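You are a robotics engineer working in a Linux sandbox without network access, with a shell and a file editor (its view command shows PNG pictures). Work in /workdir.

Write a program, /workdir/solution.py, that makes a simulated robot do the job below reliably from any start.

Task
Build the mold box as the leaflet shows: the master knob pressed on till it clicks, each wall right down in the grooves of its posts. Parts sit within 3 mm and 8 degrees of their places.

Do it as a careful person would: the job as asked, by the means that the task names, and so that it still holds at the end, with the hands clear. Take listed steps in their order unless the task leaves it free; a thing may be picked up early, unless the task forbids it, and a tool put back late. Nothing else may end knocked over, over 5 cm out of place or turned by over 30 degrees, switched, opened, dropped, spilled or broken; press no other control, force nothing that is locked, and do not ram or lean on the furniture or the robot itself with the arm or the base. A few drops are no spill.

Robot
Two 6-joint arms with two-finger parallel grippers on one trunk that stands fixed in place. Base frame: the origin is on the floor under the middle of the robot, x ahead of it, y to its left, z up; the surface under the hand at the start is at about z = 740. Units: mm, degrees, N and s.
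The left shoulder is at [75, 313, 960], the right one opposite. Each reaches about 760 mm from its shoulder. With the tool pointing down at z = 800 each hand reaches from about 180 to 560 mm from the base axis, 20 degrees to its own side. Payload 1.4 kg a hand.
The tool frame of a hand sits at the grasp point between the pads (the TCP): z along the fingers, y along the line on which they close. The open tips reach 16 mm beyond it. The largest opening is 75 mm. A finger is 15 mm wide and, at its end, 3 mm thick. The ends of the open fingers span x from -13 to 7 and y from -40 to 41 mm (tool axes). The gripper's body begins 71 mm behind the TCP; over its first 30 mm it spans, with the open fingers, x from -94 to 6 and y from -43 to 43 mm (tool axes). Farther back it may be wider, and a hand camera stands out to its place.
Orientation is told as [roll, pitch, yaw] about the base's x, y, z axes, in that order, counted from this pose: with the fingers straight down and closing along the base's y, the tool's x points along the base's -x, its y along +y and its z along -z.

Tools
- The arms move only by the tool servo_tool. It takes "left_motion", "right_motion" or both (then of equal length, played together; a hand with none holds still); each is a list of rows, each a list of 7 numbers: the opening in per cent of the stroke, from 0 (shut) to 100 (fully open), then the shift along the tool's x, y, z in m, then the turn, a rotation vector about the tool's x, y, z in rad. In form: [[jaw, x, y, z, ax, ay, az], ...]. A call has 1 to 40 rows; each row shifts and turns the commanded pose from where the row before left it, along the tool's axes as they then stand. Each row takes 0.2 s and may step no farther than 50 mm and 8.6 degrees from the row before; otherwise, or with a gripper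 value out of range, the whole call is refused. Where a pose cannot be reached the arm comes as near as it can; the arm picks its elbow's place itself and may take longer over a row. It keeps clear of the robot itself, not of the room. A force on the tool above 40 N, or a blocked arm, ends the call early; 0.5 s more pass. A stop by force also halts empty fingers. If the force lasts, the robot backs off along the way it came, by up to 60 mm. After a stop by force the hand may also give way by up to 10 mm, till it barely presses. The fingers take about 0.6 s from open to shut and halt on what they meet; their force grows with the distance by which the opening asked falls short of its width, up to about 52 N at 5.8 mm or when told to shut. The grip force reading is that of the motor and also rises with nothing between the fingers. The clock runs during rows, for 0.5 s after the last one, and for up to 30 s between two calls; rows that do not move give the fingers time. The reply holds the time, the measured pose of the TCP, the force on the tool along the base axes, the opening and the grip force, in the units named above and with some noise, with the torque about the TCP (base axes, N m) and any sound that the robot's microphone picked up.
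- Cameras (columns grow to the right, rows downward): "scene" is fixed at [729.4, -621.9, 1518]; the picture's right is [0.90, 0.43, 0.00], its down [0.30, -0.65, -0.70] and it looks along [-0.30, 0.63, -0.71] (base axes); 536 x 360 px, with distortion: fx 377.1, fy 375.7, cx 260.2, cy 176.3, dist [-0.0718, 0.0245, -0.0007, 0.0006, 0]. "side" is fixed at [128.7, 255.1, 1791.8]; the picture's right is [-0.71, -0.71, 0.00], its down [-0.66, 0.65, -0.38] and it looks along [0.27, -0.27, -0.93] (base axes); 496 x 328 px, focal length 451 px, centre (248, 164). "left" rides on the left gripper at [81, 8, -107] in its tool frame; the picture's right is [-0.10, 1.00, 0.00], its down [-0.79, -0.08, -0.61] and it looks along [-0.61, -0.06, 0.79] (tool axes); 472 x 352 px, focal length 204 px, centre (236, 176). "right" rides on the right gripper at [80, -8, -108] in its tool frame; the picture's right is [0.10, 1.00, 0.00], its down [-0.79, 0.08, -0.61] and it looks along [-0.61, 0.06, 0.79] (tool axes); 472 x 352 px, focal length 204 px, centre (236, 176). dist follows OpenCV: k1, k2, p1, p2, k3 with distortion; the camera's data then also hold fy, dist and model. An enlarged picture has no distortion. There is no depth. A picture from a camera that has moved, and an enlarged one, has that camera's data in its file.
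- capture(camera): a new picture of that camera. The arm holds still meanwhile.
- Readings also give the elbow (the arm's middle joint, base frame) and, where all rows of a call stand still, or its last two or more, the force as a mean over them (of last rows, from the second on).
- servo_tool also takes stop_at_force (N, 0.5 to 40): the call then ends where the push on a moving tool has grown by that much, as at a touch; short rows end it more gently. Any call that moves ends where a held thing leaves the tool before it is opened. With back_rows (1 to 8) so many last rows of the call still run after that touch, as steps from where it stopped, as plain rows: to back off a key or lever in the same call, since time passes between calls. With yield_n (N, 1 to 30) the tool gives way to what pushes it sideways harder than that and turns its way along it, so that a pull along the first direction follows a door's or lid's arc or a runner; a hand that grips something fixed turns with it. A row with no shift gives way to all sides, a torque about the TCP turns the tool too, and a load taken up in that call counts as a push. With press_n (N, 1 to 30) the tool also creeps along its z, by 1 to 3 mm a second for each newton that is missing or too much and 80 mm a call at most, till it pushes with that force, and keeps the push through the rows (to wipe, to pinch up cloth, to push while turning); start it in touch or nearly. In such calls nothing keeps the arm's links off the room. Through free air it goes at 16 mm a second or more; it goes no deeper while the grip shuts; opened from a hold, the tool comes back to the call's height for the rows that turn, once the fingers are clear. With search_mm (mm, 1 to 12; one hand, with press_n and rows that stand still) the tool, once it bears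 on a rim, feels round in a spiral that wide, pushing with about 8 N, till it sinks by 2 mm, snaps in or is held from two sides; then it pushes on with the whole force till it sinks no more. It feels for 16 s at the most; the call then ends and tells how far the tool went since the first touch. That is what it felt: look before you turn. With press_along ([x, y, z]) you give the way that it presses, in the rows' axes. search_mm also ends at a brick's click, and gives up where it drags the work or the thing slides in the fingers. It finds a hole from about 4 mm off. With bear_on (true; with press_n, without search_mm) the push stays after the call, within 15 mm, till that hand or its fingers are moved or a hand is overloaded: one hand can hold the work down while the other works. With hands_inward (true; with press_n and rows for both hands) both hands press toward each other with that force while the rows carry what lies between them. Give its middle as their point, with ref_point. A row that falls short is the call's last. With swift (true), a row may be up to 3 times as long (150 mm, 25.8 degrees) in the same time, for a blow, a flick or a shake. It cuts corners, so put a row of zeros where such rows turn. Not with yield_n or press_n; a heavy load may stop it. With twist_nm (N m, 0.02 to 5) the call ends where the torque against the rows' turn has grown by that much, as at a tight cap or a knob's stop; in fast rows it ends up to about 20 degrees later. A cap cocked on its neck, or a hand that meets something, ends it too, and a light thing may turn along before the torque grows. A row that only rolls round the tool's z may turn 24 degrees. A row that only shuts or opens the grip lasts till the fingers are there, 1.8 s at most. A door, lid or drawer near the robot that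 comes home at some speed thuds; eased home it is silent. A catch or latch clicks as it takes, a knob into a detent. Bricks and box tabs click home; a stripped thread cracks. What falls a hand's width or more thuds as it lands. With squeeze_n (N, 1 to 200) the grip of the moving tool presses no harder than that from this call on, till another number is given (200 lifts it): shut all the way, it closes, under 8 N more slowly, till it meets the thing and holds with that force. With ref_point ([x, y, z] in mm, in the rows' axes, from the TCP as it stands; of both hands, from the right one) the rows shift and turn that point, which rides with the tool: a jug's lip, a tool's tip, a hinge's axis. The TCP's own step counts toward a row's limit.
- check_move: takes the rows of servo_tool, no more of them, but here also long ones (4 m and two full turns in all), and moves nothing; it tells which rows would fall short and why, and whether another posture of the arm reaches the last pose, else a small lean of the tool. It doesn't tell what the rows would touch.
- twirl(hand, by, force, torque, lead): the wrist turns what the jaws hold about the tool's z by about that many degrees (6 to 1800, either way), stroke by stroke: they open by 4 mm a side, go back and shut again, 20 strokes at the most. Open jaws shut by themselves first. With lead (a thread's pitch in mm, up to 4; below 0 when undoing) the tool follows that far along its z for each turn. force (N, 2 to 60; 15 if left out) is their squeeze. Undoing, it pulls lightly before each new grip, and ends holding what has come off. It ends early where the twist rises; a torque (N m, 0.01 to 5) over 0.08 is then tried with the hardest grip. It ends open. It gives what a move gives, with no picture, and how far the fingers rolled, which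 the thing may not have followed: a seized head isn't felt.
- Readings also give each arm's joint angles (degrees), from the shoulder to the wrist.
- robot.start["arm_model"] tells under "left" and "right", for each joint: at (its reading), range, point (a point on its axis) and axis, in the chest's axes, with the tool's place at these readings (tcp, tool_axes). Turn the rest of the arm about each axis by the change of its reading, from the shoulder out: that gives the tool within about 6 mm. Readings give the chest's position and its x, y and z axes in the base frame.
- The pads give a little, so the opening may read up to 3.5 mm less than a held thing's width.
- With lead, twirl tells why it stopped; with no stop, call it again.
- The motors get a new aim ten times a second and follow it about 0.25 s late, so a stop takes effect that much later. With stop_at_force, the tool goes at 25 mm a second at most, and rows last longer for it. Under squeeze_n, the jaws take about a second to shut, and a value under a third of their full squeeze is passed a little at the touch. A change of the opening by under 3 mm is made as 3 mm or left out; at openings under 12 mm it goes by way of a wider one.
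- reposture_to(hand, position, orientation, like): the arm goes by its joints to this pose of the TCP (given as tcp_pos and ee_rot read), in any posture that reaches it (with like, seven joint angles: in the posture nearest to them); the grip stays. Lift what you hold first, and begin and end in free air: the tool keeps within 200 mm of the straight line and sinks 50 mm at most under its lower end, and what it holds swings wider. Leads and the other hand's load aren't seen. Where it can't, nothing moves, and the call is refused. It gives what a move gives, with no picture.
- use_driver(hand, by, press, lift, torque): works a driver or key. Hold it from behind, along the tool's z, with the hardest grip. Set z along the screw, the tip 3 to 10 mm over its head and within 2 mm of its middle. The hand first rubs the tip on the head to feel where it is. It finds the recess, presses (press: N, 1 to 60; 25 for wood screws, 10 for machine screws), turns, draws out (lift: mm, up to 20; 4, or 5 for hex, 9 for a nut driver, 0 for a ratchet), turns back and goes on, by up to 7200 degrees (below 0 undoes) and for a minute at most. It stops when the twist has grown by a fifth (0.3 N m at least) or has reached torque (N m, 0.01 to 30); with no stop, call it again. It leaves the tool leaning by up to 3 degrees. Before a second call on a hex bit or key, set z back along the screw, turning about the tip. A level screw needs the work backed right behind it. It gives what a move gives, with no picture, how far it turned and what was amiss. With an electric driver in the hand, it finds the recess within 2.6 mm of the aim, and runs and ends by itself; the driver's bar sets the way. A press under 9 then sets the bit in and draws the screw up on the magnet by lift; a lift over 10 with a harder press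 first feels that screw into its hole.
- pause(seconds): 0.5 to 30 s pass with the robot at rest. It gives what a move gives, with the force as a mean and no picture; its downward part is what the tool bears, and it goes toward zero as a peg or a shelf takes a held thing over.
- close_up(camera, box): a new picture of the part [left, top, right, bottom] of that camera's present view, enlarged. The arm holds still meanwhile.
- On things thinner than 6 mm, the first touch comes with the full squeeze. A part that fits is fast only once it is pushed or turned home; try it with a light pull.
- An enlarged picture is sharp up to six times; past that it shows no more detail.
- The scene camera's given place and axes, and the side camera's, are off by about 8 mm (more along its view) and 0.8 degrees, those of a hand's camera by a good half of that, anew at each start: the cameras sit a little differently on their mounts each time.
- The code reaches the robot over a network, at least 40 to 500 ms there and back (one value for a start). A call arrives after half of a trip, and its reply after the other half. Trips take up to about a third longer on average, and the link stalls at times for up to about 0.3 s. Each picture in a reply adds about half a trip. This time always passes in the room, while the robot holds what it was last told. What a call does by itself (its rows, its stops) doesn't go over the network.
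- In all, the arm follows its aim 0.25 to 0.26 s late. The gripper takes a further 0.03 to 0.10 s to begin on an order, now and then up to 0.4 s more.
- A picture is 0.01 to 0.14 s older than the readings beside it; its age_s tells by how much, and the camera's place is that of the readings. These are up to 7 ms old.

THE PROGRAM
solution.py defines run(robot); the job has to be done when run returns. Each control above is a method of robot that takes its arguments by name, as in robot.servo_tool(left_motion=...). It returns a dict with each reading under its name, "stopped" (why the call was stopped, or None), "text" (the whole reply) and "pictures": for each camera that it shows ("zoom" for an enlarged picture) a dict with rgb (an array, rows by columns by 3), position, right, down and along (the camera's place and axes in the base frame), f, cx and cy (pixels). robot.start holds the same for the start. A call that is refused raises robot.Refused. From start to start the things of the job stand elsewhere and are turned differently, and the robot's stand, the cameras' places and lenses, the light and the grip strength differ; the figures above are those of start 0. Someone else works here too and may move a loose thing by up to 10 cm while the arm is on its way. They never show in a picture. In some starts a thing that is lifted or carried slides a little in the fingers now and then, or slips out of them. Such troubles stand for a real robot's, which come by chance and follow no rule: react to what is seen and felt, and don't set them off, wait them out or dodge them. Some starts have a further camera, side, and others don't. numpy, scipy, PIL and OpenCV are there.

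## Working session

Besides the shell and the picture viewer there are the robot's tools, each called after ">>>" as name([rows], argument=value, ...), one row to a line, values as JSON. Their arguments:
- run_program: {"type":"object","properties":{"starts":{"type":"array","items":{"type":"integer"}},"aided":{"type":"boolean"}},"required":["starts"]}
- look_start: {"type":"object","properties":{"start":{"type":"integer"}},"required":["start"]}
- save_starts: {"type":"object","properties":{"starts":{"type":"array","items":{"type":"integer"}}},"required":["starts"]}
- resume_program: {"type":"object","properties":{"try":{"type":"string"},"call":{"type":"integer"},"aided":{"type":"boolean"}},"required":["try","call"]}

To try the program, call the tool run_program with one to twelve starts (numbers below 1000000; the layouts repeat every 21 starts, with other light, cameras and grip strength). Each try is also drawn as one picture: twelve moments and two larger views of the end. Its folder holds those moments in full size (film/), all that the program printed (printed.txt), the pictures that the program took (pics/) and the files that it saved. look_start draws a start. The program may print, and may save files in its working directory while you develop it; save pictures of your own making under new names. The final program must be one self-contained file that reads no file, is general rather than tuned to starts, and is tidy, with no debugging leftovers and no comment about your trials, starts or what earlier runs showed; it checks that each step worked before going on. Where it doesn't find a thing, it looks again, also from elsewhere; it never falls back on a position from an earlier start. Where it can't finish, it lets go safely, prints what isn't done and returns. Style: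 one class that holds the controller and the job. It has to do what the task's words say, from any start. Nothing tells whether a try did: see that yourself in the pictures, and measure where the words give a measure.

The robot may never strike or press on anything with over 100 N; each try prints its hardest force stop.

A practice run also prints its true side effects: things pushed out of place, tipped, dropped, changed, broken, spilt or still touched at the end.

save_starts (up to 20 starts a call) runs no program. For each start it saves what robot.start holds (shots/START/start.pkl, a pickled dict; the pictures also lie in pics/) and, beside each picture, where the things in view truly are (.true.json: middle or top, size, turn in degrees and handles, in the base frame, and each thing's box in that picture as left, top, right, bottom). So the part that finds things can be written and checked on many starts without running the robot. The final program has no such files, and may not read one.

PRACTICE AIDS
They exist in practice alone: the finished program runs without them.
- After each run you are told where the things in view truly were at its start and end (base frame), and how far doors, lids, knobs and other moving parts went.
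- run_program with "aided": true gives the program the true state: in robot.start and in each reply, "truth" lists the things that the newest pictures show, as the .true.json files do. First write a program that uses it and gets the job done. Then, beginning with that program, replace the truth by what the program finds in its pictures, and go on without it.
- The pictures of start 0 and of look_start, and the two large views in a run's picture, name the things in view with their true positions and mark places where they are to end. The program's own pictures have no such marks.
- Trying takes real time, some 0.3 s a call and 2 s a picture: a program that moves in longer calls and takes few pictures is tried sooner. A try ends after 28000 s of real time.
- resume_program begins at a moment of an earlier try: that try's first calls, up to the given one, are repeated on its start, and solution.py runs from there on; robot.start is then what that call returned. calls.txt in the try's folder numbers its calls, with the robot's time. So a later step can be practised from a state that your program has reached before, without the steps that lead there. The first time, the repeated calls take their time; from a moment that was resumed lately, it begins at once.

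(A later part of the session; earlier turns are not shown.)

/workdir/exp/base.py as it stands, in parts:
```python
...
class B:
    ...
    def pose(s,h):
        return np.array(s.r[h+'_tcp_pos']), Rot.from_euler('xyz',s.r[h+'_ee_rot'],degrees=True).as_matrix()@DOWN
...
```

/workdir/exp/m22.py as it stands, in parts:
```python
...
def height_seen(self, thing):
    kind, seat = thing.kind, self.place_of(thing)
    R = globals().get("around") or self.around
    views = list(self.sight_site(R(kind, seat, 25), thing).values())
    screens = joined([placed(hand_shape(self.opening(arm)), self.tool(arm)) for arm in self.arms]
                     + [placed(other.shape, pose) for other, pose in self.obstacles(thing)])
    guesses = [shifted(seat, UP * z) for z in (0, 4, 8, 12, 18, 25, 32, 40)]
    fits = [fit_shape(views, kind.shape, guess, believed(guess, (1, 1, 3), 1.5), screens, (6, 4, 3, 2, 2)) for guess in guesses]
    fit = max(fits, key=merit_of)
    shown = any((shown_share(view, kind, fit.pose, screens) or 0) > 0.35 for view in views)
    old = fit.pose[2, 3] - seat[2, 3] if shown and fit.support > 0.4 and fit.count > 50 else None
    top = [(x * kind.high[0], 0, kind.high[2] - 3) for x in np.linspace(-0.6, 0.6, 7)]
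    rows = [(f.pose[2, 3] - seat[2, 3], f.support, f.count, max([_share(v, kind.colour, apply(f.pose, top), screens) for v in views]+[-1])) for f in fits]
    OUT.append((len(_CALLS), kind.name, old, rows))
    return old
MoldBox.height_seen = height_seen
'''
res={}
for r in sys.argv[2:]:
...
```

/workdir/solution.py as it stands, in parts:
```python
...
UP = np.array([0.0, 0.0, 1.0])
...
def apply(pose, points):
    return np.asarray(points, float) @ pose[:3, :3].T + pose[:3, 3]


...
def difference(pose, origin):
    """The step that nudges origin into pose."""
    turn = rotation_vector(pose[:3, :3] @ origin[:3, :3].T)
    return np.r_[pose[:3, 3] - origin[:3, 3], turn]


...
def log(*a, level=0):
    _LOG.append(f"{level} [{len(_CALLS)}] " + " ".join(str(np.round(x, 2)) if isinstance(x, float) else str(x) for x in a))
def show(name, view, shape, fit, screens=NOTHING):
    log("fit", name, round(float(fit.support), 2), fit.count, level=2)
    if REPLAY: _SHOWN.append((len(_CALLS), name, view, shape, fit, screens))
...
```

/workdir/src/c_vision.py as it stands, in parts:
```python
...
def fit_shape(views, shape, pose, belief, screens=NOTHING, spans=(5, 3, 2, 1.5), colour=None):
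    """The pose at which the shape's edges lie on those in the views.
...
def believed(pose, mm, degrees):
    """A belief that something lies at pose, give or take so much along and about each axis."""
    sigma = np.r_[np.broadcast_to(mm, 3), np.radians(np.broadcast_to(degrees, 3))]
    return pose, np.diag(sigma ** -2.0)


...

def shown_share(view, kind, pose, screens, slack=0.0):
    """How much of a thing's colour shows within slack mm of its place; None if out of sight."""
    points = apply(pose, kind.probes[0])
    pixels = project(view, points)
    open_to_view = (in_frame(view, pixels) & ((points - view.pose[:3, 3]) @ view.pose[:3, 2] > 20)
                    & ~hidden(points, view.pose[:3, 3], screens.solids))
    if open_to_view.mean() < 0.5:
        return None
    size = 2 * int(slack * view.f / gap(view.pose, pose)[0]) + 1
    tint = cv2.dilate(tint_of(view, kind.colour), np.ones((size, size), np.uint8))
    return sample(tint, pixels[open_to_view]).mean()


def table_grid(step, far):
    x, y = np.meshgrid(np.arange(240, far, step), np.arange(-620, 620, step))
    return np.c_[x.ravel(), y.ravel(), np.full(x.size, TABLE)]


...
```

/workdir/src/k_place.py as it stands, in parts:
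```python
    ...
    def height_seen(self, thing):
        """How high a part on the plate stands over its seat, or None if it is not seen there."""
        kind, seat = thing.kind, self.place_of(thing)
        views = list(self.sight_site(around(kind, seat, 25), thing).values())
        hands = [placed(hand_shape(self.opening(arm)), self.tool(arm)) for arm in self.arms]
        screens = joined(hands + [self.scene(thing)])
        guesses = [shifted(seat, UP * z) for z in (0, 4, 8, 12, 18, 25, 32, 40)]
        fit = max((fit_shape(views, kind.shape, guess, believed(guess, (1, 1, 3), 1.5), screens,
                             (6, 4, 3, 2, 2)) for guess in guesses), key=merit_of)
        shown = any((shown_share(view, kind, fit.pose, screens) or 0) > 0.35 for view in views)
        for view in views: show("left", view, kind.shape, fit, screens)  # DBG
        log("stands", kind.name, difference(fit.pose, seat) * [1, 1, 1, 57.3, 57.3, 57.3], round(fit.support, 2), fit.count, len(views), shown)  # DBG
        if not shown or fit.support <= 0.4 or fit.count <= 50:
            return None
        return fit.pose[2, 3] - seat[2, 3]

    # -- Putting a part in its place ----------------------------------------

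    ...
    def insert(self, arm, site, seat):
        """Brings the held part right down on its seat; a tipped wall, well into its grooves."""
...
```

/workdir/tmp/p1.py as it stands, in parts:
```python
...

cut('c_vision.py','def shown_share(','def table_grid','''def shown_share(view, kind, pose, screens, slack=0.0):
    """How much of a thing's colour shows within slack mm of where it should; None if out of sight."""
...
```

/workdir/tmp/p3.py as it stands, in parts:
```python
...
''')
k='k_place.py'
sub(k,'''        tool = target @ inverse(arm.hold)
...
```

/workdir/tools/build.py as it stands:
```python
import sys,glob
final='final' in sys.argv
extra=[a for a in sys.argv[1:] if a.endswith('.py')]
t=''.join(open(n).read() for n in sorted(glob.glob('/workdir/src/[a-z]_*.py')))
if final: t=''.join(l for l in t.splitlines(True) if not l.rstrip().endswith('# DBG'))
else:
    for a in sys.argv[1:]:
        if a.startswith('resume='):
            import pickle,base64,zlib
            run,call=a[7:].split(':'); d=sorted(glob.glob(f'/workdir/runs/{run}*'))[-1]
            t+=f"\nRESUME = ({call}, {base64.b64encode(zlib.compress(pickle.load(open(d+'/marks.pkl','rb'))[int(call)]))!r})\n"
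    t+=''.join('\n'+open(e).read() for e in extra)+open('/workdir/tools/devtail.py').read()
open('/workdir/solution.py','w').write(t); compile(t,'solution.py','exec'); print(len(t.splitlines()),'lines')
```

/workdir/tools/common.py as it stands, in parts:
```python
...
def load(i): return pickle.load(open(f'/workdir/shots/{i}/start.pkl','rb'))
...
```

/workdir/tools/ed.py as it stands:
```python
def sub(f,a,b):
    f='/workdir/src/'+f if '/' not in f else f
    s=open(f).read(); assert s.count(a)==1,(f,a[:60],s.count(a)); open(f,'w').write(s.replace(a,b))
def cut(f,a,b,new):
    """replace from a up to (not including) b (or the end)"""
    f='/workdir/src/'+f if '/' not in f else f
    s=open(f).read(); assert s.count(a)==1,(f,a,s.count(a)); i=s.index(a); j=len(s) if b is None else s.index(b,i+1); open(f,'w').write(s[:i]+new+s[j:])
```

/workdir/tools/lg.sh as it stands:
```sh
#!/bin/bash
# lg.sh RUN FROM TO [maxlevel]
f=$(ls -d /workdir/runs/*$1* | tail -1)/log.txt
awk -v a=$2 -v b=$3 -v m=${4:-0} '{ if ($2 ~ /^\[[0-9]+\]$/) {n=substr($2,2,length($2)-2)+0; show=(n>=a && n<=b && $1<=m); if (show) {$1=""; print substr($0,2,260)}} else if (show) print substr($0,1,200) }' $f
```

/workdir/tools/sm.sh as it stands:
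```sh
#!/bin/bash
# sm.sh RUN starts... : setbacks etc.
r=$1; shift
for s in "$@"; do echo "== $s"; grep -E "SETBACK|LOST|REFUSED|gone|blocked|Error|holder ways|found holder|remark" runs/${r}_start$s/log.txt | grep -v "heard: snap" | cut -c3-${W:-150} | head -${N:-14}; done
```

```bash
cd /workdir; cat > exp/m24.py <<'E'
import pickle,glob,numpy as np
from collections import Counter
res={k:v for f in sorted(glob.glob('tmp/hs/*.pkl')) for k,v in pickle.load(open(f,'rb')).items()}
for col,sup,cnt in ((.5,.4,50),(.5,.5,40),(.5,.5,50),(.6,.5,40),(.35,.5,40)):
    C=Counter(); hi=[]
    for r,out in res.items():
        for call,name,old,rows in out:
            ok=[x for x in rows if x[3]>col]
            b=max(ok,key=lambda x:(x[1]-.5)*x[2]) if ok else None
            h=b[0] if b and b[1]>sup and b[2]>cnt else None
            k='none' if h is None else 'ok' if h<2.5 else 'high'; C[k]+=1
            if k=='high': hi.append((r[-3:],call,name,round(float(h),1)))
    print(col,sup,cnt,dict(C),hi)
print(np.sort([x[1] for out in res.values() for c,n,o,rows in out for x in [max(rows,key=lambda x:(x[1]-.5)*x[2])]])[:12])
E
python3 exp/m24.py; diff -rq src tmp/src_bak7
```

```text
0.5 0.4 50 {'ok': 355, 'none': 13, 'high': 1} [('217', 401, 'long wall', 2.5)]
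0.5 0.5 40 {'ok': 368, 'high': 1} [('217', 401, 'long wall', 2.5)]
0.5 0.5 50 {'ok': 355, 'none': 13, 'high': 1} [('217', 401, 'long wall', 2.5)]
0.6 0.5 40 {'ok': 368, 'high': 1} [('217', 401, 'long wall', 2.5)]
0.35 0.5 40 {'ok': 367, 'high': 2} [('211', 439, 'long wall', 5.1), ('217', 401, 'long wall', 2.5)]
[0.57142857 0.57291667 0.58695652 0.58823529 0.60227273 0.61052632
 0.61176471 0.61458333 0.61616162 0.61764706 0.61904762 0.62352941]
```

```bash
cd /workdir; sed -i 's/if x\[3\]>col\]/if x[3]>col or x[3]<0]/' exp/m24.py; python3 exp/m24.py | sed -n 4p; cat > tmp/e.py <<'E'
import sys; sys.path.insert(0,'/workdir/tools')
from ed import *
sub('c_vision.py','''def shown_share(view, kind, pose, screens, slack=0.0):
    """How much of a thing's colour shows within slack mm of its place; None if out of sight."""
    points = apply(pose, kind.probes[0])
''','''def shown_share(view, kind, pose, screens, slack=0.0, marks=None):
    """How much of a thing's colour shows within slack mm of its marks; None if out of sight."""
    points = apply(pose, kind.probes[0] if marks is None else marks)
''')
sub('c_vision.py','''def table_grid(step, far):''','''def topless(views, kind, pose, screens):
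    """Whether the views show that a thing's colour is missing along its top."""
    marks = np.linspace(-0.6, 0.6, 7)[:, None] * [kind.high[0], 0, 0] + UP * (kind.high[2] - 3)
    shares = [shown_share(view, kind, pose, screens, marks=marks) for view in views]
    return max((share for share in shares if share is not None), default=1) < 0.6


def table_grid(step, far):''')
cut('k_place.py','''        fit = max((fit_shape(views, kind.shape, guess, believed(guess, (1, 1, 3), 1.5), screens,''','''    # -- Putting a part in its place''','''        fits = [fit_shape(views, kind.shape, guess, believed(guess, (1, 1, 3), 1.5), screens,
                          (6, 4, 3, 2, 2)) for guess in guesses]
        fit = max((fit for fit in fits if not topless(views, kind, fit.pose, screens)),
                  key=merit_of, default=None)
        if fit: [show("left", view, kind.shape, fit, screens) for view in views]  # DBG
        if fit: log("stands", kind.name, difference(fit.pose, seat) * [1, 1, 1, 57.3, 57.3, 57.3], round(fit.support, 2), fit.count, len(views))  # DBG
        if fit is None or fit.support < 0.5 or fit.count < 40:
            return None
        return fit.pose[2, 3] - seat[2, 3]

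''')
E
python3 tmp/e.py; python3 tools/build.py; grep -n "def height_seen" -A22 solution.py | cut -c1-130
```

```text
0.6 0.5 40 {'ok': 368, 'high': 1} [('217', 401, 'long wall', 2.5)]
2103 lines
1703:    def height_seen(self, thing):
1704-        """How high a part on the plate stands over its seat, or None if it is not seen there."""
1705-        kind, seat = thing.kind, self.place_of(thing)
1706-        views = list(self.sight_site(around(kind, seat, 25), thing).values())
1707-        hands = [placed(hand_shape(self.opening(arm)), self.tool(arm)) for arm in self.arms]
1708-        screens = joined(hands + [self.scene(thing)])
1709-        guesses = [shifted(seat, UP * z) for z in (0, 4, 8, 12, 18, 25, 32, 40)]
1710-        fits = [fit_shape(views, kind.shape, guess, believed(guess, (1, 1, 3), 1.5), screens,
1711-                          (6, 4, 3, 2, 2)) for guess in guesses]
1712-        fit = max((fit for fit in fits if not topless(views, kind, fit.pose, screens)),
1713-                  key=merit_of, default=None)
1714-        if fit: [show("left", view, kind.shape, fit, screens) for view in views]  # DBG
1715-        if fit: log("stands", kind.name, difference(fit.pose, seat) * [1, 1, 1, 57.3, 57.3, 57.3], round(fit.support, 2), fit
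1716-        if fit is None or fit.support < 0.5 or fit.count < 40:
1717-            return None
1718-        return fit.pose[2, 3] - seat[2, 3]
1719-
1720-    # -- Putting a part in its place ----------------------------------------
1721-
1722-    def offset(self, arm, seat):
1723-        """Where the held part's foot is, counted from a seat."""
1724-        return (inverse(seat) @ self.tool(arm) @ arm.hold)[:3, 3]
1725-
```

>>> run_program(starts=[222,223,224,225,226,227,228,229,230,244,249,250])

```text
start 222: the program ran to its end; ended at 784 s after 402 calls; force stops 0; side effects: none; picture: runs/038_start222/film.png
truly, at the start (base frame, mm): corner post middle [338.0, -67.0, 765.0], turned 95.0 degrees; corner post middle [554.0, -114.0, 765.0], turned -156.0 degrees; corner post middle [548.0, -322.0, 765.0], turned -179.0 degrees; corner post middle [456.0, -365.0, 765.0], turned 33.0 degrees; long mold wall middle [420.0, 212.0, 769.0], turned -65.0 degrees; short mold wall middle [460.0, 231.0, 769.0], turned -65.0 degrees; long mold wall middle [500.0, 249.0, 769.0], turned -65.0 degrees; short mold wall middle [540.0, 267.0, 769.0], turned -65.0 degrees; master knob middle [569.0, -60.0, 755.0], turned -81.0 degrees; wall holder middle [480.0, 240.0, 748.0], turned -65.0 degrees
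truly, at the end (base frame, mm): corner post middle [559.0, 102.0, 777.0], turned 180.0 degrees; corner post middle [479.0, 102.0, 777.0], turned -90.0 degrees; corner post middle [479.0, -2.0, 777.0], turned 3.0 degrees; corner post middle [559.0, -2.0, 777.0], turned 88.0 degrees; long mold wall middle [479.0, 50.0, 777.0], turned -90.0 degrees; short mold wall middle [519.0, -1.0, 777.0], turned 0.0 degrees; long mold wall middle [559.0, 51.0, 777.0], turned -90.0 degrees; short mold wall middle [519.0, 102.0, 777.0], turned 0.0 degrees; master knob middle [519.0, 50.0, 767.0], turned -104.0 degrees; wall holder middle [478.0, 239.0, 748.0], turned -65.0 degrees
wear [4, 3, 3, 3, 3, 3, 3, 3, 3, 10]
The mold box is built.

start 223: the program ran to its end; ended at 703 s after 390 calls; force stops 0; side effects: none; picture: runs/038_start223/film.png
truly, at the start (base frame, mm): corner post middle [377.0, -230.0, 765.0], turned 110.0 degrees; corner post middle [627.0, -224.0, 765.0], turned 0.0 degrees; corner post middle [465.0, -398.0, 765.0], turned -92.0 degrees; corner post middle [583.0, -510.0, 765.0], turned 95.0 degrees; long mold wall middle [472.0, 114.0, 769.0], turned -92.0 degrees; short mold wall middle [516.0, 113.0, 769.0], turned -92.0 degrees; long mold wall middle [560.0, 111.0, 769.0], turned -92.0 degrees; short mold wall middle [604.0, 110.0, 769.0], turned -92.0 degrees; master knob middle [498.0, -280.0, 755.0], turned 166.0 degrees; wall holder middle [538.0, 112.0, 748.0], turned -92.0 degrees
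truly, at the end (base frame, mm): corner post middle [479.0, -48.0, 777.0], turned -89.0 degrees; corner post middle [559.0, -152.0, 777.0], turned 90.0 degrees; corner post middle [479.0, -152.0, 777.0], turned 1.0 degrees; corner post middle [559.0, -48.0, 777.0], turned 180.0 degrees; long mold wall middle [559.0, -99.0, 777.0], turned -90.0 degrees; short mold wall middle [520.0, -48.0, 777.0], turned 0.0 degrees; long mold wall middle [479.0, -99.0, 777.0], turned -90.0 degrees; short mold wall middle [520.0, -152.0, 777.0], turned 0.0 degrees; master knob middle [519.0, -100.0, 767.0], turned -147.0 degrees
wear [4, 3, 3, 3, 3, 3, 3, 3, 3, 10]
The mold box is built.

start 224: the program ran to its end; ended at 755 s after 403 calls; force stops 0; side effects: none; picture: runs/038_start224/film.png
truly, at the start (base frame, mm): corner post middle [407.0, 28.0, 765.0], turned 140.0 degrees; corner post middle [424.0, -72.0, 765.0], turned -52.0 degrees; corner post middle [586.0, -310.0, 765.0], turned -147.0 degrees; corner post middle [500.0, -298.0, 765.0], turned -18.0 degrees; long mold wall middle [366.0, 217.0, 769.0], turned -90.0 degrees; short mold wall middle [410.0, 216.0, 769.0], turned -90.0 degrees; long mold wall middle [454.0, 216.0, 769.0], turned -90.0 degrees; short mold wall middle [498.0, 216.0, 769.0], turned -90.0 degrees; master knob middle [604.0, -154.0, 755.0], turned 157.0 degrees; wall holder middle [432.0, 216.0, 748.0], turned -90.0 degrees
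truly, at the end (base frame, mm): corner post middle [559.0, 102.0, 777.0], turned 179.0 degrees; corner post middle [479.0, 102.0, 777.0], turned -90.0 degrees; corner post middle [479.0, -2.0, 777.0], turned 1.0 degrees; corner post middle [559.0, -2.0, 777.0], turned 90.0 degrees; long mold wall middle [479.0, 51.0, 777.0], turned -91.0 degrees; short mold wall middle [520.0, -2.0, 777.0], turned 0.0 degrees; long mold wall middle [559.0, 51.0, 777.0], turned -90.0 degrees; short mold wall middle [519.0, 102.0, 777.0], turned 0.0 degrees; master knob middle [519.0, 50.0, 767.0], turned -179.0 degrees; wall holder middle [428.0, 216.0, 748.0], turned -90.0 degrees
wear [4, 3, 3, 3, 3, 3, 3, 3, 3, 10]
The mold box is built.

start 225: the program ran to its end; ended at 764 s after 389 calls; force stops 0; side effects: none; picture: runs/038_start225/film.png
truly, at the start (base frame, mm): corner post middle [477.0, -108.0, 765.0], turned -155.0 degrees; corner post middle [422.0, -110.0, 765.0], turned -139.0 degrees; corner post middle [629.0, -193.0, 765.0], turned 13.0 degrees; corner post middle [489.0, -217.0, 765.0], turned 164.0 degrees; long mold wall middle [431.0, 210.0, 769.0], turned -84.0 degrees; short mold wall middle [475.0, 215.0, 769.0], turned -84.0 degrees; long mold wall middle [519.0, 220.0, 769.0], turned -84.0 degrees; short mold wall middle [562.0, 225.0, 769.0], turned -84.0 degrees; master knob middle [548.0, -121.0, 755.0], turned 166.0 degrees; wall holder middle [497.0, 217.0, 748.0], turned -84.0 degrees
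truly, at the end (base frame, mm): corner post middle [559.0, 102.0, 777.0], turned 179.0 degrees; corner post middle [479.0, 102.0, 777.0], turned -89.0 degrees; corner post middle [479.0, -2.0, 777.0], turned 1.0 degrees; corner post middle [559.0, -2.0, 777.0], turned 87.0 degrees; long mold wall middle [559.0, 51.0, 777.0], turned -90.0 degrees; short mold wall middle [519.0, 102.0, 777.0], turned 0.0 degrees; long mold wall middle [479.0, 50.0, 777.0], turned -90.0 degrees; short mold wall middle [519.0, -1.0, 777.0], turned 1.0 degrees; master knob middle [519.0, 50.0, 767.0], turned 151.0 degrees; wall holder middle [496.0, 217.0, 748.0], turned -83.0 degrees
wear [4, 3, 3, 3, 3, 3, 3, 3, 3, 10]
The mold box is built.

start 226: the program ran to its end; ended at 936 s after 424 calls; force stops 0; side effects: none; picture: runs/038_start226/film.png
truly, at the start (base frame, mm): corner post middle [392.0, 96.0, 765.0], turned 2.0 degrees; corner post middle [541.0, -134.0, 765.0], turned 33.0 degrees; corner post middle [423.0, -258.0, 765.0], turned 14.0 degrees; corner post middle [419.0, -334.0, 765.0], turned -139.0 degrees; long mold wall middle [389.0, 316.0, 769.0], turned -57.0 degrees; short mold wall middle [426.0, 341.0, 769.0], turned -57.0 degrees; long mold wall middle [463.0, 365.0, 769.0], turned -57.0 degrees; short mold wall middle [500.0, 389.0, 769.0], turned -57.0 degrees; master knob middle [657.0, -34.0, 755.0], turned 164.0 degrees; wall holder middle [444.0, 353.0, 748.0], turned -57.0 degrees
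truly, at the end (base frame, mm): corner post middle [479.0, 152.0, 777.0], turned -89.0 degrees; corner post middle [559.0, 48.0, 777.0], turned 88.0 degrees; corner post middle [559.0, 152.0, 777.0], turned 178.0 degrees; corner post middle [479.0, 48.0, 777.0], turned 2.0 degrees; long mold wall middle [559.0, 100.0, 777.0], turned -90.0 degrees; short mold wall middle [520.0, 152.0, 777.0], turned 0.0 degrees; long mold wall middle [479.0, 100.0, 777.0], turned -90.0 degrees; short mold wall middle [519.0, 49.0, 777.0], turned 0.0 degrees; master knob middle [519.0, 100.0, 767.0], turned -178.0 degrees; wall holder middle [444.0, 353.0, 748.0], turned -56.0 degrees
wear [4, 3, 5, 3, 3, 3, 3, 3, 3, 10]
The mold box is built.

start 227: the program ran to its end; ended at 703 s after 400 calls; force stops 0; side effects: none; picture: runs/038_start227/film.png
truly, at the start (base frame, mm): corner post middle [454.0, -194.0, 765.0], turned -91.0 degrees; corner post middle [498.0, -250.0, 765.0], turned -139.0 degrees; corner post middle [667.0, -180.0, 765.0], turned -23.0 degrees; corner post middle [575.0, -373.0, 765.0], turned -64.0 degrees; long mold wall middle [372.0, 139.0, 769.0], turned -72.0 degrees; short mold wall middle [413.0, 152.0, 769.0], turned -72.0 degrees; long mold wall middle [455.0, 166.0, 769.0], turned -72.0 degrees; short mold wall middle [497.0, 179.0, 769.0], turned -72.0 degrees; master knob middle [581.0, -153.0, 755.0], turned -121.0 degrees; wall holder middle [434.0, 159.0, 748.0], turned -72.0 degrees
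truly, at the end (base frame, mm): corner post middle [479.0, 52.0, 777.0], turned -90.0 degrees; corner post middle [559.0, 52.0, 777.0], turned 178.0 degrees; corner post middle [559.0, -52.0, 777.0], turned 90.0 degrees; corner post middle [479.0, -52.0, 777.0], turned 3.0 degrees; long mold wall middle [559.0, 1.0, 777.0], turned -90.0 degrees; short mold wall middle [519.0, 53.0, 777.0], turned 0.0 degrees; long mold wall middle [479.0, 1.0, 777.0], turned -91.0 degrees; short mold wall middle [520.0, -51.0, 777.0], turned 0.0 degrees; master knob middle [519.0, 0.0, 767.0], turned -59.0 degrees; wall holder middle [431.0, 158.0, 748.0], turned -73.0 degrees
wear [7, 3, 3, 3, 3, 3, 3, 3, 3, 10]
The mold box is built.

start 228: the program ran to its end; ended at 835 s after 429 calls; force stops 0; side effects: none; picture: runs/038_start228/film.png
truly, at the start (base frame, mm): corner post middle [441.0, -9.0, 765.0], turned 151.0 degrees; corner post middle [501.0, -121.0, 765.0], turned -65.0 degrees; corner post middle [498.0, -231.0, 765.0], turned -167.0 degrees; corner post middle [673.0, -318.0, 765.0], turned -97.0 degrees; long mold wall middle [422.0, 231.0, 769.0], turned -95.0 degrees; short mold wall middle [466.0, 227.0, 769.0], turned -95.0 degrees; long mold wall middle [510.0, 223.0, 769.0], turned -95.0 degrees; short mold wall middle [554.0, 219.0, 769.0], turned -95.0 degrees; master knob middle [595.0, -104.0, 755.0], turned 72.0 degrees; wall holder middle [488.0, 225.0, 748.0], turned -95.0 degrees
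truly, at the end (base frame, mm): corner post middle [609.0, 102.0, 777.0], turned 180.0 degrees; corner post middle [529.0, 102.0, 777.0], turned -90.0 degrees; corner post middle [609.0, -2.0, 777.0], turned 88.0 degrees; corner post middle [529.0, -2.0, 777.0], turned 2.0 degrees; long mold wall middle [529.0, 51.0, 777.0], turned -90.0 degrees; short mold wall middle [569.0, -2.0, 777.0], turned 0.0 degrees; long mold wall middle [609.0, 51.0, 777.0], turned -90.0 degrees; short mold wall middle [570.0, 102.0, 777.0], turned 0.0 degrees; master knob middle [569.0, 50.0, 767.0], turned 97.0 degrees; wall holder middle [488.0, 225.0, 748.0], turned -95.0 degrees
wear [7, 3, 3, 3, 3, 3, 3, 3, 3, 10]
The mold box is built.

start 229: the program ran to its end; ended at 776 s after 450 calls; force stops 0; side effects: none; picture: runs/038_start229/film.png
truly, at the start (base frame, mm): corner post middle [395.0, 54.0, 765.0], turned -170.0 degrees; corner post middle [485.0, -167.0, 765.0], turned 148.0 degrees; corner post middle [703.0, -136.0, 765.0], turned -77.0 degrees; corner post middle [758.0, -108.0, 765.0], turned -160.0 degrees; long mold wall middle [381.0, 371.0, 769.0], turned -124.0 degrees; short mold wall middle [417.0, 347.0, 769.0], turned -124.0 degrees; long mold wall middle [454.0, 322.0, 769.0], turned -124.0 degrees; short mold wall middle [491.0, 298.0, 769.0], turned -124.0 degrees; master knob middle [531.0, -38.0, 755.0], turned -93.0 degrees; wall holder middle [436.0, 334.0, 748.0], turned -124.0 degrees
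truly, at the end (base frame, mm): corner post middle [559.0, 152.0, 777.0], turned 179.0 degrees; corner post middle [559.0, 48.0, 777.0], turned 88.0 degrees; corner post middle [479.0, 48.0, 777.0], turned 2.0 degrees; corner post middle [479.0, 152.0, 777.0], turned -90.0 degrees; long mold wall middle [559.0, 101.0, 777.0], turned 90.0 degrees; short mold wall middle [518.0, 153.0, 777.0], turned 180.0 degrees; long mold wall middle [479.0, 100.0, 777.0], turned 90.0 degrees; short mold wall middle [519.0, 49.0, 777.0], turned -180.0 degrees; master knob middle [519.0, 100.0, 767.0], turned -119.0 degrees; wall holder middle [433.0, 336.0, 748.0], turned -123.0 degrees
wear [4, 3, 3, 3, 5, 3, 3, 3, 3, 10]
The mold box is built.

start 230: the program ran to its end; ended at 891 s after 504 calls; force stops 0; side effects: none; picture: runs/038_start230/film.png
truly, at the start (base frame, mm): corner post middle [458.0, -146.0, 765.0], turned 20.0 degrees; corner post middle [595.0, -186.0, 765.0], turned -162.0 degrees; corner post middle [601.0, -294.0, 765.0], turned 150.0 degrees; corner post middle [544.0, -362.0, 765.0], turned 76.0 degrees; long mold wall middle [360.0, 275.0, 769.0], turned -109.0 degrees; short mold wall middle [402.0, 261.0, 769.0], turned -109.0 degrees; long mold wall middle [443.0, 247.0, 769.0], turned -109.0 degrees; short mold wall middle [485.0, 233.0, 769.0], turned -109.0 degrees; master knob middle [542.0, -83.0, 755.0], turned -97.0 degrees; wall holder middle [422.0, 254.0, 748.0], turned -109.0 degrees
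truly, at the end (base frame, mm): corner post middle [479.0, 102.0, 777.0], turned -90.0 degrees; corner post middle [559.0, 102.0, 777.0], turned 179.0 degrees; corner post middle [559.0, -2.0, 777.0], turned 88.0 degrees; corner post middle [479.0, -2.0, 777.0], turned 0.0 degrees; long mold wall middle [559.0, 51.0, 777.0], turned 90.0 degrees; short mold wall middle [519.0, 103.0, 777.0], turned -180.0 degrees; long mold wall middle [479.0, 50.0, 777.0], turned 90.0 degrees; short mold wall middle [519.0, -1.0, 777.0], turned -180.0 degrees; master knob middle [519.0, 50.0, 767.0], turned -116.0 degrees; wall holder middle [421.0, 254.0, 748.0], turned -109.0 degrees
wear [4, 3, 5, 3, 3, 3, 3, 3, 3, 10]
The mold box is built.

start 244: the program ran to its end; ended at 784 s after 408 calls; force stops 0; side effects: none; picture: runs/038_start244/film.png
truly, at the start (base frame, mm): corner post middle [377.0, -230.0, 765.0], turned 110.0 degrees; corner post middle [627.0, -224.0, 765.0], turned 0.0 degrees; corner post middle [465.0, -398.0, 765.0], turned -92.0 degrees; corner post middle [583.0, -509.0, 765.0], turned 95.0 degrees; long mold wall middle [472.0, 114.0, 769.0], turned -92.0 degrees; short mold wall middle [516.0, 113.0, 769.0], turned -92.0 degrees; long mold wall middle [560.0, 112.0, 769.0], turned -92.0 degrees; short mold wall middle [604.0, 110.0, 769.0], turned -92.0 degrees; master knob middle [498.0, -280.0, 755.0], turned 166.0 degrees; wall holder middle [538.0, 112.0, 748.0], turned -92.0 degrees
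truly, at the end (base frame, mm): corner post middle [559.0, -48.0, 777.0], turned -180.0 degrees; corner post middle [479.0, -152.0, 777.0], turned 0.0 degrees; corner post middle [479.0, -48.0, 777.0], turned -88.0 degrees; corner post middle [559.0, -152.0, 777.0], turned 87.0 degrees; long mold wall middle [559.0, -99.0, 777.0], turned -90.0 degrees; short mold wall middle [519.0, -47.0, 777.0], turned 0.0 degrees; long mold wall middle [479.0, -99.0, 777.0], turned -90.0 degrees; short mold wall middle [519.0, -151.0, 777.0], turned 1.0 degrees; master knob middle [519.0, -100.0, 767.0], turned 154.0 degrees
wear [4, 3, 3, 3, 3, 3, 3, 3, 3, 10]
The mold box is built.

start 249: the program ran to its end; ended at 781 s after 425 calls; force stops 0; side effects: none; picture: runs/038_start249/film.png
truly, at the start (base frame, mm): corner post middle [441.0, -9.0, 765.0], turned 151.0 degrees; corner post middle [501.0, -121.0, 765.0], turned -65.0 degrees; corner post middle [499.0, -231.0, 765.0], turned -167.0 degrees; corner post middle [673.0, -318.0, 765.0], turned -97.0 degrees; long mold wall middle [422.0, 231.0, 769.0], turned -95.0 degrees; short mold wall middle [466.0, 227.0, 769.0], turned -95.0 degrees; long mold wall middle [510.0, 224.0, 769.0], turned -95.0 degrees; short mold wall middle [554.0, 220.0, 769.0], turned -95.0 degrees; master knob middle [595.0, -104.0, 755.0], turned 72.0 degrees; wall holder middle [488.0, 225.0, 748.0], turned -95.0 degrees
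truly, at the end (base frame, mm): corner post middle [609.0, 102.0, 777.0], turned 177.0 degrees; corner post middle [529.0, 102.0, 777.0], turned -90.0 degrees; corner post middle [609.0, -2.0, 777.0], turned 87.0 degrees; corner post middle [529.0, -2.0, 777.0], turned 0.0 degrees; long mold wall middle [529.0, 50.0, 777.0], turned -90.0 degrees; short mold wall middle [568.0, 103.0, 777.0], turned 0.0 degrees; long mold wall middle [609.0, 51.0, 777.0], turned -89.0 degrees; short mold wall middle [569.0, -1.0, 777.0], turned 0.0 degrees; master knob middle [569.0, 50.0, 767.0], turned 0.0 degrees; wall holder middle [482.0, 226.0, 748.0], turned -95.0 degrees
wear [7, 3, 3, 3, 3, 3, 3, 3, 3, 10]
The mold box is built.

start 250: the program ran to its end; ended at 888 s after 440 calls; force stops 0; side effects: none; picture: runs/038_start250/film.png
truly, at the start (base frame, mm): corner post middle [395.0, 54.0, 765.0], turned -170.0 degrees; corner post middle [485.0, -167.0, 765.0], turned 148.0 degrees; corner post middle [703.0, -136.0, 765.0], turned -77.0 degrees; corner post middle [758.0, -108.0, 765.0], turned -160.0 degrees; long mold wall middle [381.0, 371.0, 769.0], turned -124.0 degrees; short mold wall middle [417.0, 347.0, 769.0], turned -124.0 degrees; long mold wall middle [454.0, 322.0, 769.0], turned -124.0 degrees; short mold wall middle [491.0, 298.0, 769.0], turned -124.0 degrees; master knob middle [531.0, -38.0, 755.0], turned -93.0 degrees; wall holder middle [436.0, 334.0, 748.0], turned -124.0 degrees
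truly, at the end (base frame, mm): corner post middle [559.0, 152.0, 777.0], turned 179.0 degrees; corner post middle [559.0, 48.0, 777.0], turned 87.0 degrees; corner post middle [479.0, 48.0, 777.0], turned 0.0 degrees; corner post middle [479.0, 152.0, 777.0], turned -89.0 degrees; long mold wall middle [479.0, 100.0, 777.0], turned 90.0 degrees; short mold wall middle [519.0, 152.0, 777.0], turned -180.0 degrees; long mold wall middle [559.0, 100.0, 777.0], turned 90.0 degrees; short mold wall middle [519.0, 49.0, 777.0], turned -180.0 degrees; master knob middle [519.0, 100.0, 767.0], turned -59.0 degrees; wall holder middle [435.0, 335.0, 748.0], turned -123.0 degrees
wear [4, 3, 3, 3, 5, 3, 3, 3, 3, 10]
The mold box is built.
```

```bash
cd /workdir; N=9 tools/sm.sh 038 222 223 224 225 226 227 228 229 230 244 249 250 | grep -v "holder ways\|found holder"; grep -c "heard: snap" runs/038_*/log.txt | sed 's/.*://' | tr '\n' ' '; echo; grep -h "stands" runs/038_*/log.txt | awk '{print}' | python3 -c "
import sys,re
for l in sys.stdin:
    v=[float(x) for x in re.search(r'\[([^\]]*)\] [\d.]+ \d+ \d',l[8:]).group(1).split()]
    if v[2]>2.4: print(l.strip())
"; rm -f runs/03[0-7]*/calls.pkl; cp -r src tmp/src_bak8_run038
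```

```text
== 222
== 223
== 224
== 225
== 226
== 227
[65] SETBACK the knob cannot be taken as planned
== 228
[71] SETBACK the knob cannot be taken as planned
[105] blocked [-0.11 16.48  0.51]
== 229
== 230
== 244
== 249
[88] SETBACK the right hand does not see the plate
[110] send right 4 [ 76.17  25.54 139.31] [0.9, 0.1, 1.0] stopped in row 4 (right hand): the arm was blocked; the commanded pose is now the measured
== 250
1 1 1 1 1 1 1 1 1 1 1 1 
0 [501] stands long wall [-0.47  0.1   2.41 -0.24  0.71  0.02] 0.69 93 1
0 [436] stands long wall [-0.27 -0.14  2.42 -0.02  0.64  0.47] 0.7 87 1
```

View /workdir/runs/038_start223/film.png

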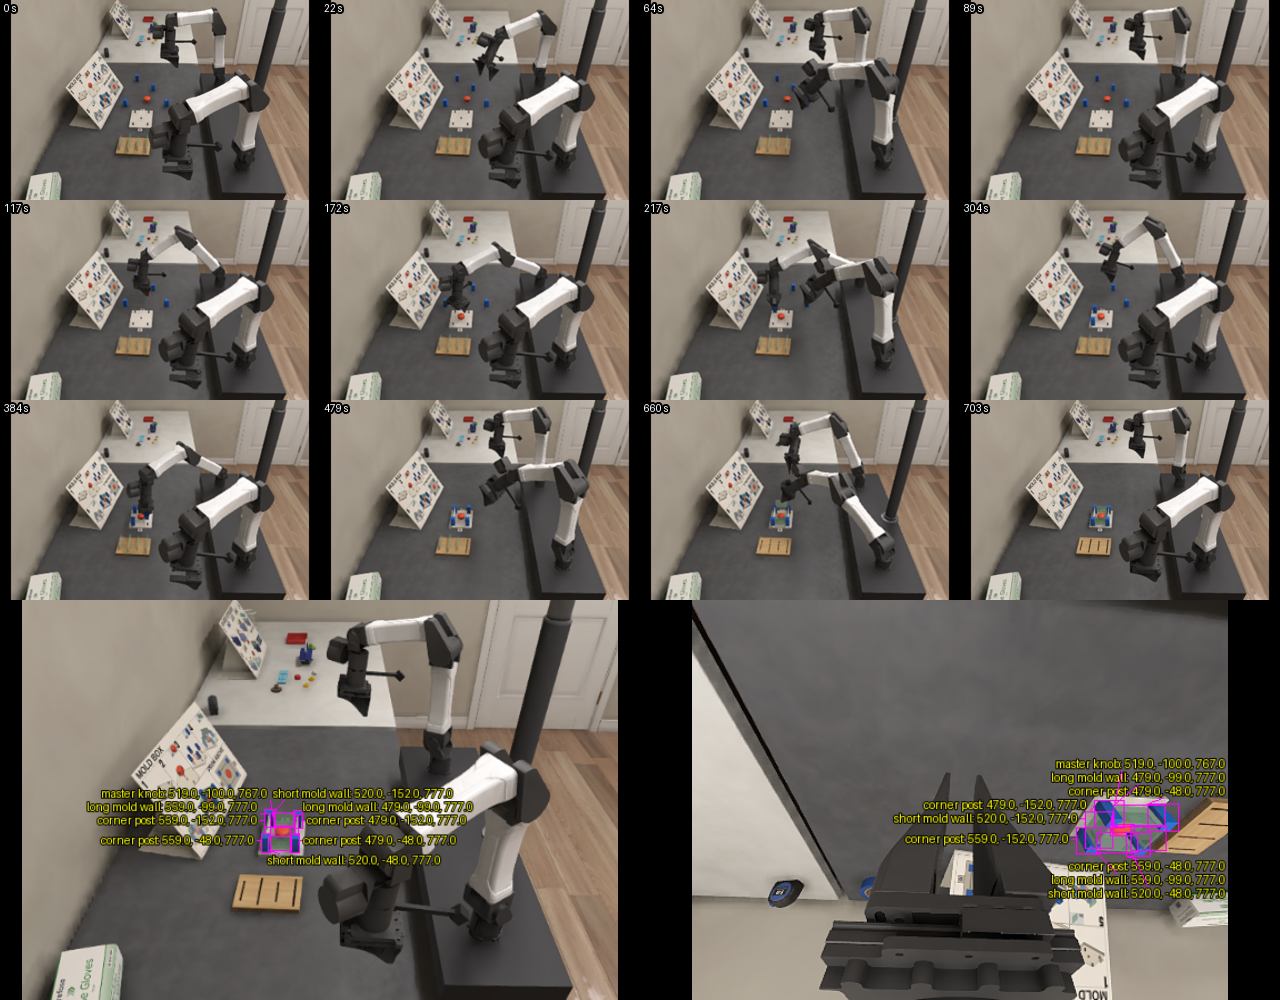

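```bash
cd /workdir; tools/lg.sh 038_start228 78 125 1 | cut -c1-170 | grep -v "site\|checkpoint" | head -70
```

```text
[78] send right 7 [ 1.02 -2.55 4.01] [-2.9, -1.1, 1.8] None
[78] come [-1.64 -0.33 -0.37 -0. 0.33 0.04] [ 0.2 0.25 0.31 -0.22 0.27 0.23]
[79] send right 7 [ 1.25 -2.66 3.39] [-5.0, -1.9, 0.6] None
[79] come [-0.96 -0.32 -0.94 0.01 -0.05 -0.16] [ 0.21 0.32 0.21 -0.27 0.24 0.23]
[80] part knob 3 [-0.22 4.16 0.42 0. 0. 0. ]
[81] send right 7 [ 3.2 -2.89 6.54] [1.1, -0.6, -0.1] None
[81] come [ 1.16 -0.42 2.35 0.08 -0.25 -0.13] [ 0.2 0.46 -0.14 0. 0.28 0.28]
[82] send right 7 [ 2.95 -2.62 5.88] [0.5, 0.3, 0.6] None
[82] come [ 0.38 -0.04 0.75 0.2 -0.04 -0.13] [ 0.23 0.53 -0.13 0.03 0.29 0.31]
[83] send right 3 [ 3.15 -1.72 5.78] [-5.2, -0.7, 1.2] None
[83] grip 40.8 50.9 [0.58 0.88 0.61]
[84] send right 6 [-2.1 -1.93 -9.22] [0.4, 0.3, -3.0] None
[84] rise [-1.45 0.61 47.77 -0.31 0.04 0. ]
[84] goal knob [564.74 53.21 751.8 ] 0.0 0.65
[85] send right 10 [ 0.86 -0.53 -0.77] [3.2, 2.1, 0.0] None
[85] watch 14 0.6
[86] send left 18 [1.02 1.18 2.47] [3.9, -0.5, 1.6] None
[88] both [-0.15 0.4 -0.19 -0.17 -0.12 0.14] [ 0.4 -0.17 0.14] 0.76 168 2
[88] over [ 0.01 -3.48 32.39 -0.13 0.07 0. ]
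[89] send right 7 [ 2.03 -3.04 2.58] [-0.3, -1.4, 0.4] None
[89] come [-0.71 -1.49 -3.05 -0.3 0.07 -0.1 ] [ 0.2 0.4 0.38 -0.5 0.27 0.3 ]
[90] send right 7 [ 2.35 -1.92 3.19] [-1.1, -0.6, 0.9] None
[90] come [-0.15 0.36 -0.85 0.25 -0. -0.01] [ 0.21 0.4 0.06 -0.28 0.4 0.26]
[92] both [ 1.36 0.31 -3.12 -1.47 -0.61 0.75] [ 0.71 -1.41 1.16] 0.66 160 2
[92] over [-0.87 1.78 14.4 1.38 0.27 -0. ]
[93] send right 7 [ 1.97 -3.18 1.51] [-4.6, -2.1, -0.1] None
[93] come [-0.5 -1.07 -2.35 -0.28 0.36 -0.04] [ 0.22 0.42 -0.07 -0.09 0.34 0.31]
[94] send right 4 [5.33 0.35 9.18] [-9.3, -5.6, 3.1] None
[94] bear [0. 0. 5.] [0 0 0] [ 4.13 1.14 10.81] [-9.3, -5.6, 3.1]
[95] send right 12 [15.18 6.97 23.48] [4.3, 1.6, 3.4] None
[95] bear [0. 0. 8.] [-0. -0. -2.5] [ 3.77 1.01 10.53] [4.3, 1.6, 3.4]
[96] send right 12 [14.15 6.71 23.03] [-6.2, -4.8, 4.7] None
[96] bear [-0.09 0.08 8. ] [-0. -0. -2.5] [ 2.5 1.35 10.16] [-6.2, -4.8, 4.7]
[97] send right 12 [14.52 6.06 23.59] [0.0, -0.3, 3.0] None
[97] bear [ 0.02 -0.25 8. ] [-0. -0. -2.5] [ 2.57 0.31 10.65] [0.0, -0.3, 3.0]
[98] send right 12 [12.66 5.46 23.19] [-6.3, -4.0, 5.7] None
[98] bear [0.23 0.3 8. ] [-0. -0. -2.5] [ 0.84 1.2 10.3 ] [-6.3, -4.0, 5.7]
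[99] send right 12 [13.71 5.74 23.61] [2.3, 1.7, 4.8] None
[99] bear [-0.49 -0.09 8. ] [-0. -0. -2.5] [ 1.11 0.61 10.78] [2.3, 1.7, 4.8]
[100] send right 12 [12.46 5.47 23.35] [-1.7, -2.2, 3.5] None
[100] bear [ 0.53 -0.34 8. ] [-0. -0. -2.5] [ 0.9 0.68 10.49] [-1.7, -2.2, 3.5]
[101] send right 12 [12.22 5.01 22.77] [-13.8, -7.8, 4.6] None
[101] bear [-0.19 0.72 8. ] [-0. 0. -2.5] [-0.32 1.49 9.9 ] [-13.8, -7.8, 4.6]
[102] send right 12 [13.49 5.02 23.09] [-5.7, -4.9, 5.3] None
[102] bear [-0.4 -0.78 8. ] [-0. -0. -2.5] [ 0.66 -0.72 10.26] [-5.7, -4.9, 5.3]
[103] send right 12 [ 3.78 14.17 14.03] [0.0, 1.2, 1.3] None
[103] bear [0.94 0.34 8. ] [ 0. 0. -2.5] [-1.92 13.58 0.77] [0.0, 1.2, 1.3]
[105] both [-1.72 -0.13 3.16 0.03 -0.13 -2.19] [ 0.58 -0.32 0.26] 0.76 168 2
[105] over [-0.11 16.48 0.51 0.98 -0.63 0.01]
[105] blocked [-0.11 16.48 0.51]
[106] send right 2 [1.55 0.85 4.05] [0.4, -0.7, 1.2] None
[107] send right 5 [-1.59 -1.47 -8.76] [-1.6, -1.0, -2.3] None
[107] rise [-0.18 -0.56 26.45 0.03 0.08 0.07]
[109] both [ 0.09 -0.5 -0.05 0.52 0.42 -0.14] [ 0.07 0.06 -0.05] 0.8 167 2
[109] over [ 0.29 16.49 26.51 0.44 -0.88 0. ]
[110] send right 8 [ 2.95 -2.13 4.33] [0.4, -0.2, 0.7] None
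[110] come [ 0.19 -0.66 -1.27 -0.04 -0.11 -0.11] [ 0.2 0.38 0.41 -0.5 0.27 0.3 ]
[111] send right 7 [ 1.42 -3.3 2.11] [-4.1, -2.3, 0.4] None
[111] come [-1.56 -1.58 -2.95 -0.01 0.31 -0.08] [ 0.22 0.43 0.15 -0.2 0.34 0.31]
[113] both [ 1.55 0.53 -3.25 -1.08 -0.3 1.23] [ 0.6 -1.18 0.97] 0.67 162 2
[113] over [-2.61 0.63 12.96 1.21 0.68 -0.01]
[114] send right 7 [ 2.08 -3.18 3.82] [0.2, -0.1, 1.8] None
[114] come [-0.49 -0.87 -0.36 -0.19 0.08 -0.03] [ 0.25 0.51 -0.21 0.01 0.3 0.34]
[115] send right 4 [ 7.05 -2. 10.87] [9.3, 4.6, 1.2] None
[115] bear [0. 0. 5.] [0 0 0] [ 4.26 -1.84 11.64] [9.3, 4.6, 1.2]
[116] send right 12 [14.95 6.78 24.15] [7.1, 2.4, 4.3] None
[116] bear [0. 0. 8.] [-0. 0. -2.5] [ 3.52 0.84 10.44] [7.1, 2.4, 4.3]
[117] send right 12 [15.57 6.24 24.76] [11.1, 4.4, 3.5] None
[117] bear [-0.09 0.08 8. ] [-0. -0. -2.5] [ 3.68 0.12 11.03] [11.1, 4.4, 3.5]
[118] send right 12 [13.99 6.32 24.08] [2.9, 0.6, 3.4] None
```

```bash
cd /workdir; tools/lg.sh 038_start249 66 122 2 | cut -c1-230 | grep -v "checkpoint\|fit both" | head -90
```

```text
[66] send left 9 [ 0.2 -1.48 0.44] [1.5, 0.0, 0.5] None
[68] fit holder 0.78 0.93 168
[68] found holder [483. 230.69 740.83] 85.61 0.87
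[69] fit in holder 0.32 56
[69] fit in holder 0.35 52
[69] fit in holder 0.31 67
[69] fit in holder 0.88 74
[69] fit in holder 0.96 96
[69] fit in holder 0.58 53
[69] fit in holder 0.59 64
[69] fit in holder 0.67 49
[69] holder ways [[28], [44, 4, 6, 8]]
[69] plan knob 1.36 right 86
[70] send left 16 [ 1.19 -0.34 -1.32] [1.3, 0.8, 0.7] None
[71] send right 23 [ 0.99 -2.54 2.41] [-14.8, -2.6, 0.0] None
[72] fit knob 0.90 0.85 142
[72] part knob 10 [-3.46 0.67 -1.35 0. 0. 0. ]
[73] fit post 0.00 0.0 0
[74] fit post 1.00 0.93 375
[74] notches [0.3 0.3 0.01 0.01]
[74] part post 12 [-3.54 1.68 -1.24 0. 0. 0.53]
[76] send right 7 [ 1.84 -2.54 4.07] [1.0, -1.0, 1.2] None
[76] come [-0.51 -0.45 -1.22 0.03 0.12 -0.18] [ 0.2 0.39 0.41 -0.5 0.27 0.3 ]
[77] send right 7 [ 2.44 -2.8 4.73] [0.3, 0.1, 0.6] None
[77] come [-0.06 -0.58 -0.07 0.05 -0.14 0.02] [ 0.22 0.43 0.2 -0.28 0.27 0.41]
[78] fit knob 0.99 0.81 170
[78] part knob 3 [-0.15 0.54 1.05 0. 0. 0. ]
[79] send right 3 [ 2.14 -2.2 3.23] [-1.9, -0.8, 0.5] None
[79] grip 41.0 50.9 [-0.21 -0.52 -2.61]
[80] send right 6 [-1.78 -2.07 -6.69] [-1.8, -0.4, -1.5] None
[80] rise [-1.11 0.78 49.96 -0.16 0.26 0.24]
[80] goal knob [565.1 54.02 751.8 ] 0.0 0.68
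[81] send right 9 [ 0.58 -1.58 3.8 ] [-5.3, -4.1, 1.5] None
[81] watch 15 0.62
[82] send left 17 [3.08 0.87 3.26] [-4.4, -0.4, 0.2] None
[83] fit site 0.85 382
[83] site right [-2.54 2.17 -0.01 0.25 0.36 0.12] 0.85 382
[84] fit site 0.84 365
[84] site left [ 0.68 1.99 0.22 0.07 -0.09 0.16] 0.84 365
[84] both [ 0.28 0.09 0.15 -0.54 0.3 -0.66] [ 0.09 0.01 -0.01] 0.78 155 2
[84] over [ 2.64 -4.26 37.21 -0.58 -0.12 -0. ]
[85] send right 7 [ 2.16 -2.26 4.41] [0.0, 0.1, 1.0] None
[85] come [-0.56 -0.82 -1.28 -0.09 -0.03 -0.18] [ 0.2 0.42 0.34 -0.5 0.27 0.3 ]
[86] send right 7 [ 1.59 -2.21 3.46] [-2.7, -1.0, 0.7] None
[86] come [-0.98 -0.34 -1.68 -0.3 0.19 -0.11] [ 0.2 0.55 -0.06 -0.17 0.38 0.36]
[87] fit site 0.49 407
[87] site right [-2.93 -0.19 0.65 0.55 0.63 0.14] 0.49 407
[88] fit site 0.9 486
[88] site left [ 0.34 -0.59 0.66 -0.13 -0.12 -0.07] 0.9 486
[88] SETBACK the right hand does not see the plate
[89] send right 6 [-0.78 -2.7 -9.33] [-5.8, -3.6, -1.8] None
[89] rise [-1.35 0.09 47.85 0.05 0.34 0.26]
[89] goal knob [565.1 54.02 751.8 ] 0.0 1.15
[90] send left 17 [ 1.62 -1.86 -3.5 ] [-0.1, -1.2, -2.1] None
[91] send right 15 [ 0.12 -0.86 1.49] [4.8, 2.4, -0.2] None
[91] watch 6 0.19
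[92] send left 17 [1.59 0.64 2.36] [0.4, 0.2, 1.8] None
[93] fit site 0.88 376
[93] site right [-2.11 0.9 -0.14 -0.06 0.36 0.03] 0.88 376
[94] fit site 0.89 348
[94] site left [-0.57 -0.72 0.36 0.06 -0.07 -0.2 ] 0.89 348
[94] both [-0.25 0.47 0.15 0.26 -0.32 1.22] [ 0.56 -0.44 0.37] 0.79 146 2
[94] over [ 2.25 0.72 34.83 0.73 0.35 -0. ]
[95] send right 7 [ 1.89 -2.64 3.53] [-0.7, 0.0, 0.5] None
[95] come [-0.95 -1.45 -2.46 -0.15 0.23 -0.08] [ 0.2 0.35 0.46 -0.5 0.27 0.3 ]
[96] send right 8 [ 2.14 -2.39 2.99] [1.5, 0.2, 0.1] None
[96] come [-0.29 -0.44 -1.68 -0.24 0.14 -0.04] [ 0.23 0.39 0.13 -0.34 0.26 0.33]
[97] fit site 0.75 465
[97] site right [-1.67 1.66 0.17 0.03 0.48 0.14] 0.75 465
[98] fit site 0.88 443
[98] site left [-0.69 -1. 0.4 0.04 -0.08 -0.23] 0.88 443
[98] both [-0.46 -0.4 0.61 0.99 -0.16 0.12] [ 0.16 0.08 -0.07] 0.79 139 2
[98] over [ 1.38 -0.94 11.82 -0.36 -0.94 -0. ]
[99] send right 7 [ 2.15 -0.86 3.94] [10.7, 7.2, -0.6] None
[99] come [-0.31 1.16 -0.41 0.04 0.21 0.1 ] [ 0.23 0.28 0.26 -0.43 0.3 0.33]
[100] send right 4 [ 3.01 -1.6 7.89] [0.4, 1.4, 2.2] None
[100] bear [0. 0. 5.] [0 0 0] [0.38 0.31 8.67] [0.4, 1.4, 2.2]
[101] send right 12 [11.7 4.76 14.34] [-3.0, -3.5, 0.7] None
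[101] bear [0. 0. 8.] [-0. -0. -2.5] [-0.66 -0.96 0.92] [-3.0, -3.5, 0.7]
[102] fit site 0.72 414
[102] site right [-3.09 1.86 -0.3 -0.12 0.92 0.16] 0.72 414
[103] fit site 0.86 491
[103] site left [-0.34 -1.68 -0.02 -0.03 -0.13 -0.28] 0.86 491
[103] both [ 0.02 -0.12 -0.15 0.45 -0.5 0.69] [ 0.04 0.01 -0.01] 0.8 137 2
[103] over [ 0.26 0.01 1.51 0.78 -0.48 0. ]
[104] send right 4 [28.11 7.27 59.31] [-9.9, -7.3, 12.6] None
[104] bear [0 0 0] [ -0.44 4.95 -11.93] [ 0.1 0.11 -1.69] [-9.9, -7.3, 12.6]
[105] send right 4 [34.92 10.44 72.06] [-7.6, -6.2, 15.2] None
[105] bear [0 0 0] [ -0.55 6.19 -14.91] [-0.41 -0.04 -2.58] [-7.6, -6.2, 15.2]
[106] send right 4 [41.88 13.51 84.88] [-7.4, -5.2, 17.3] None
```

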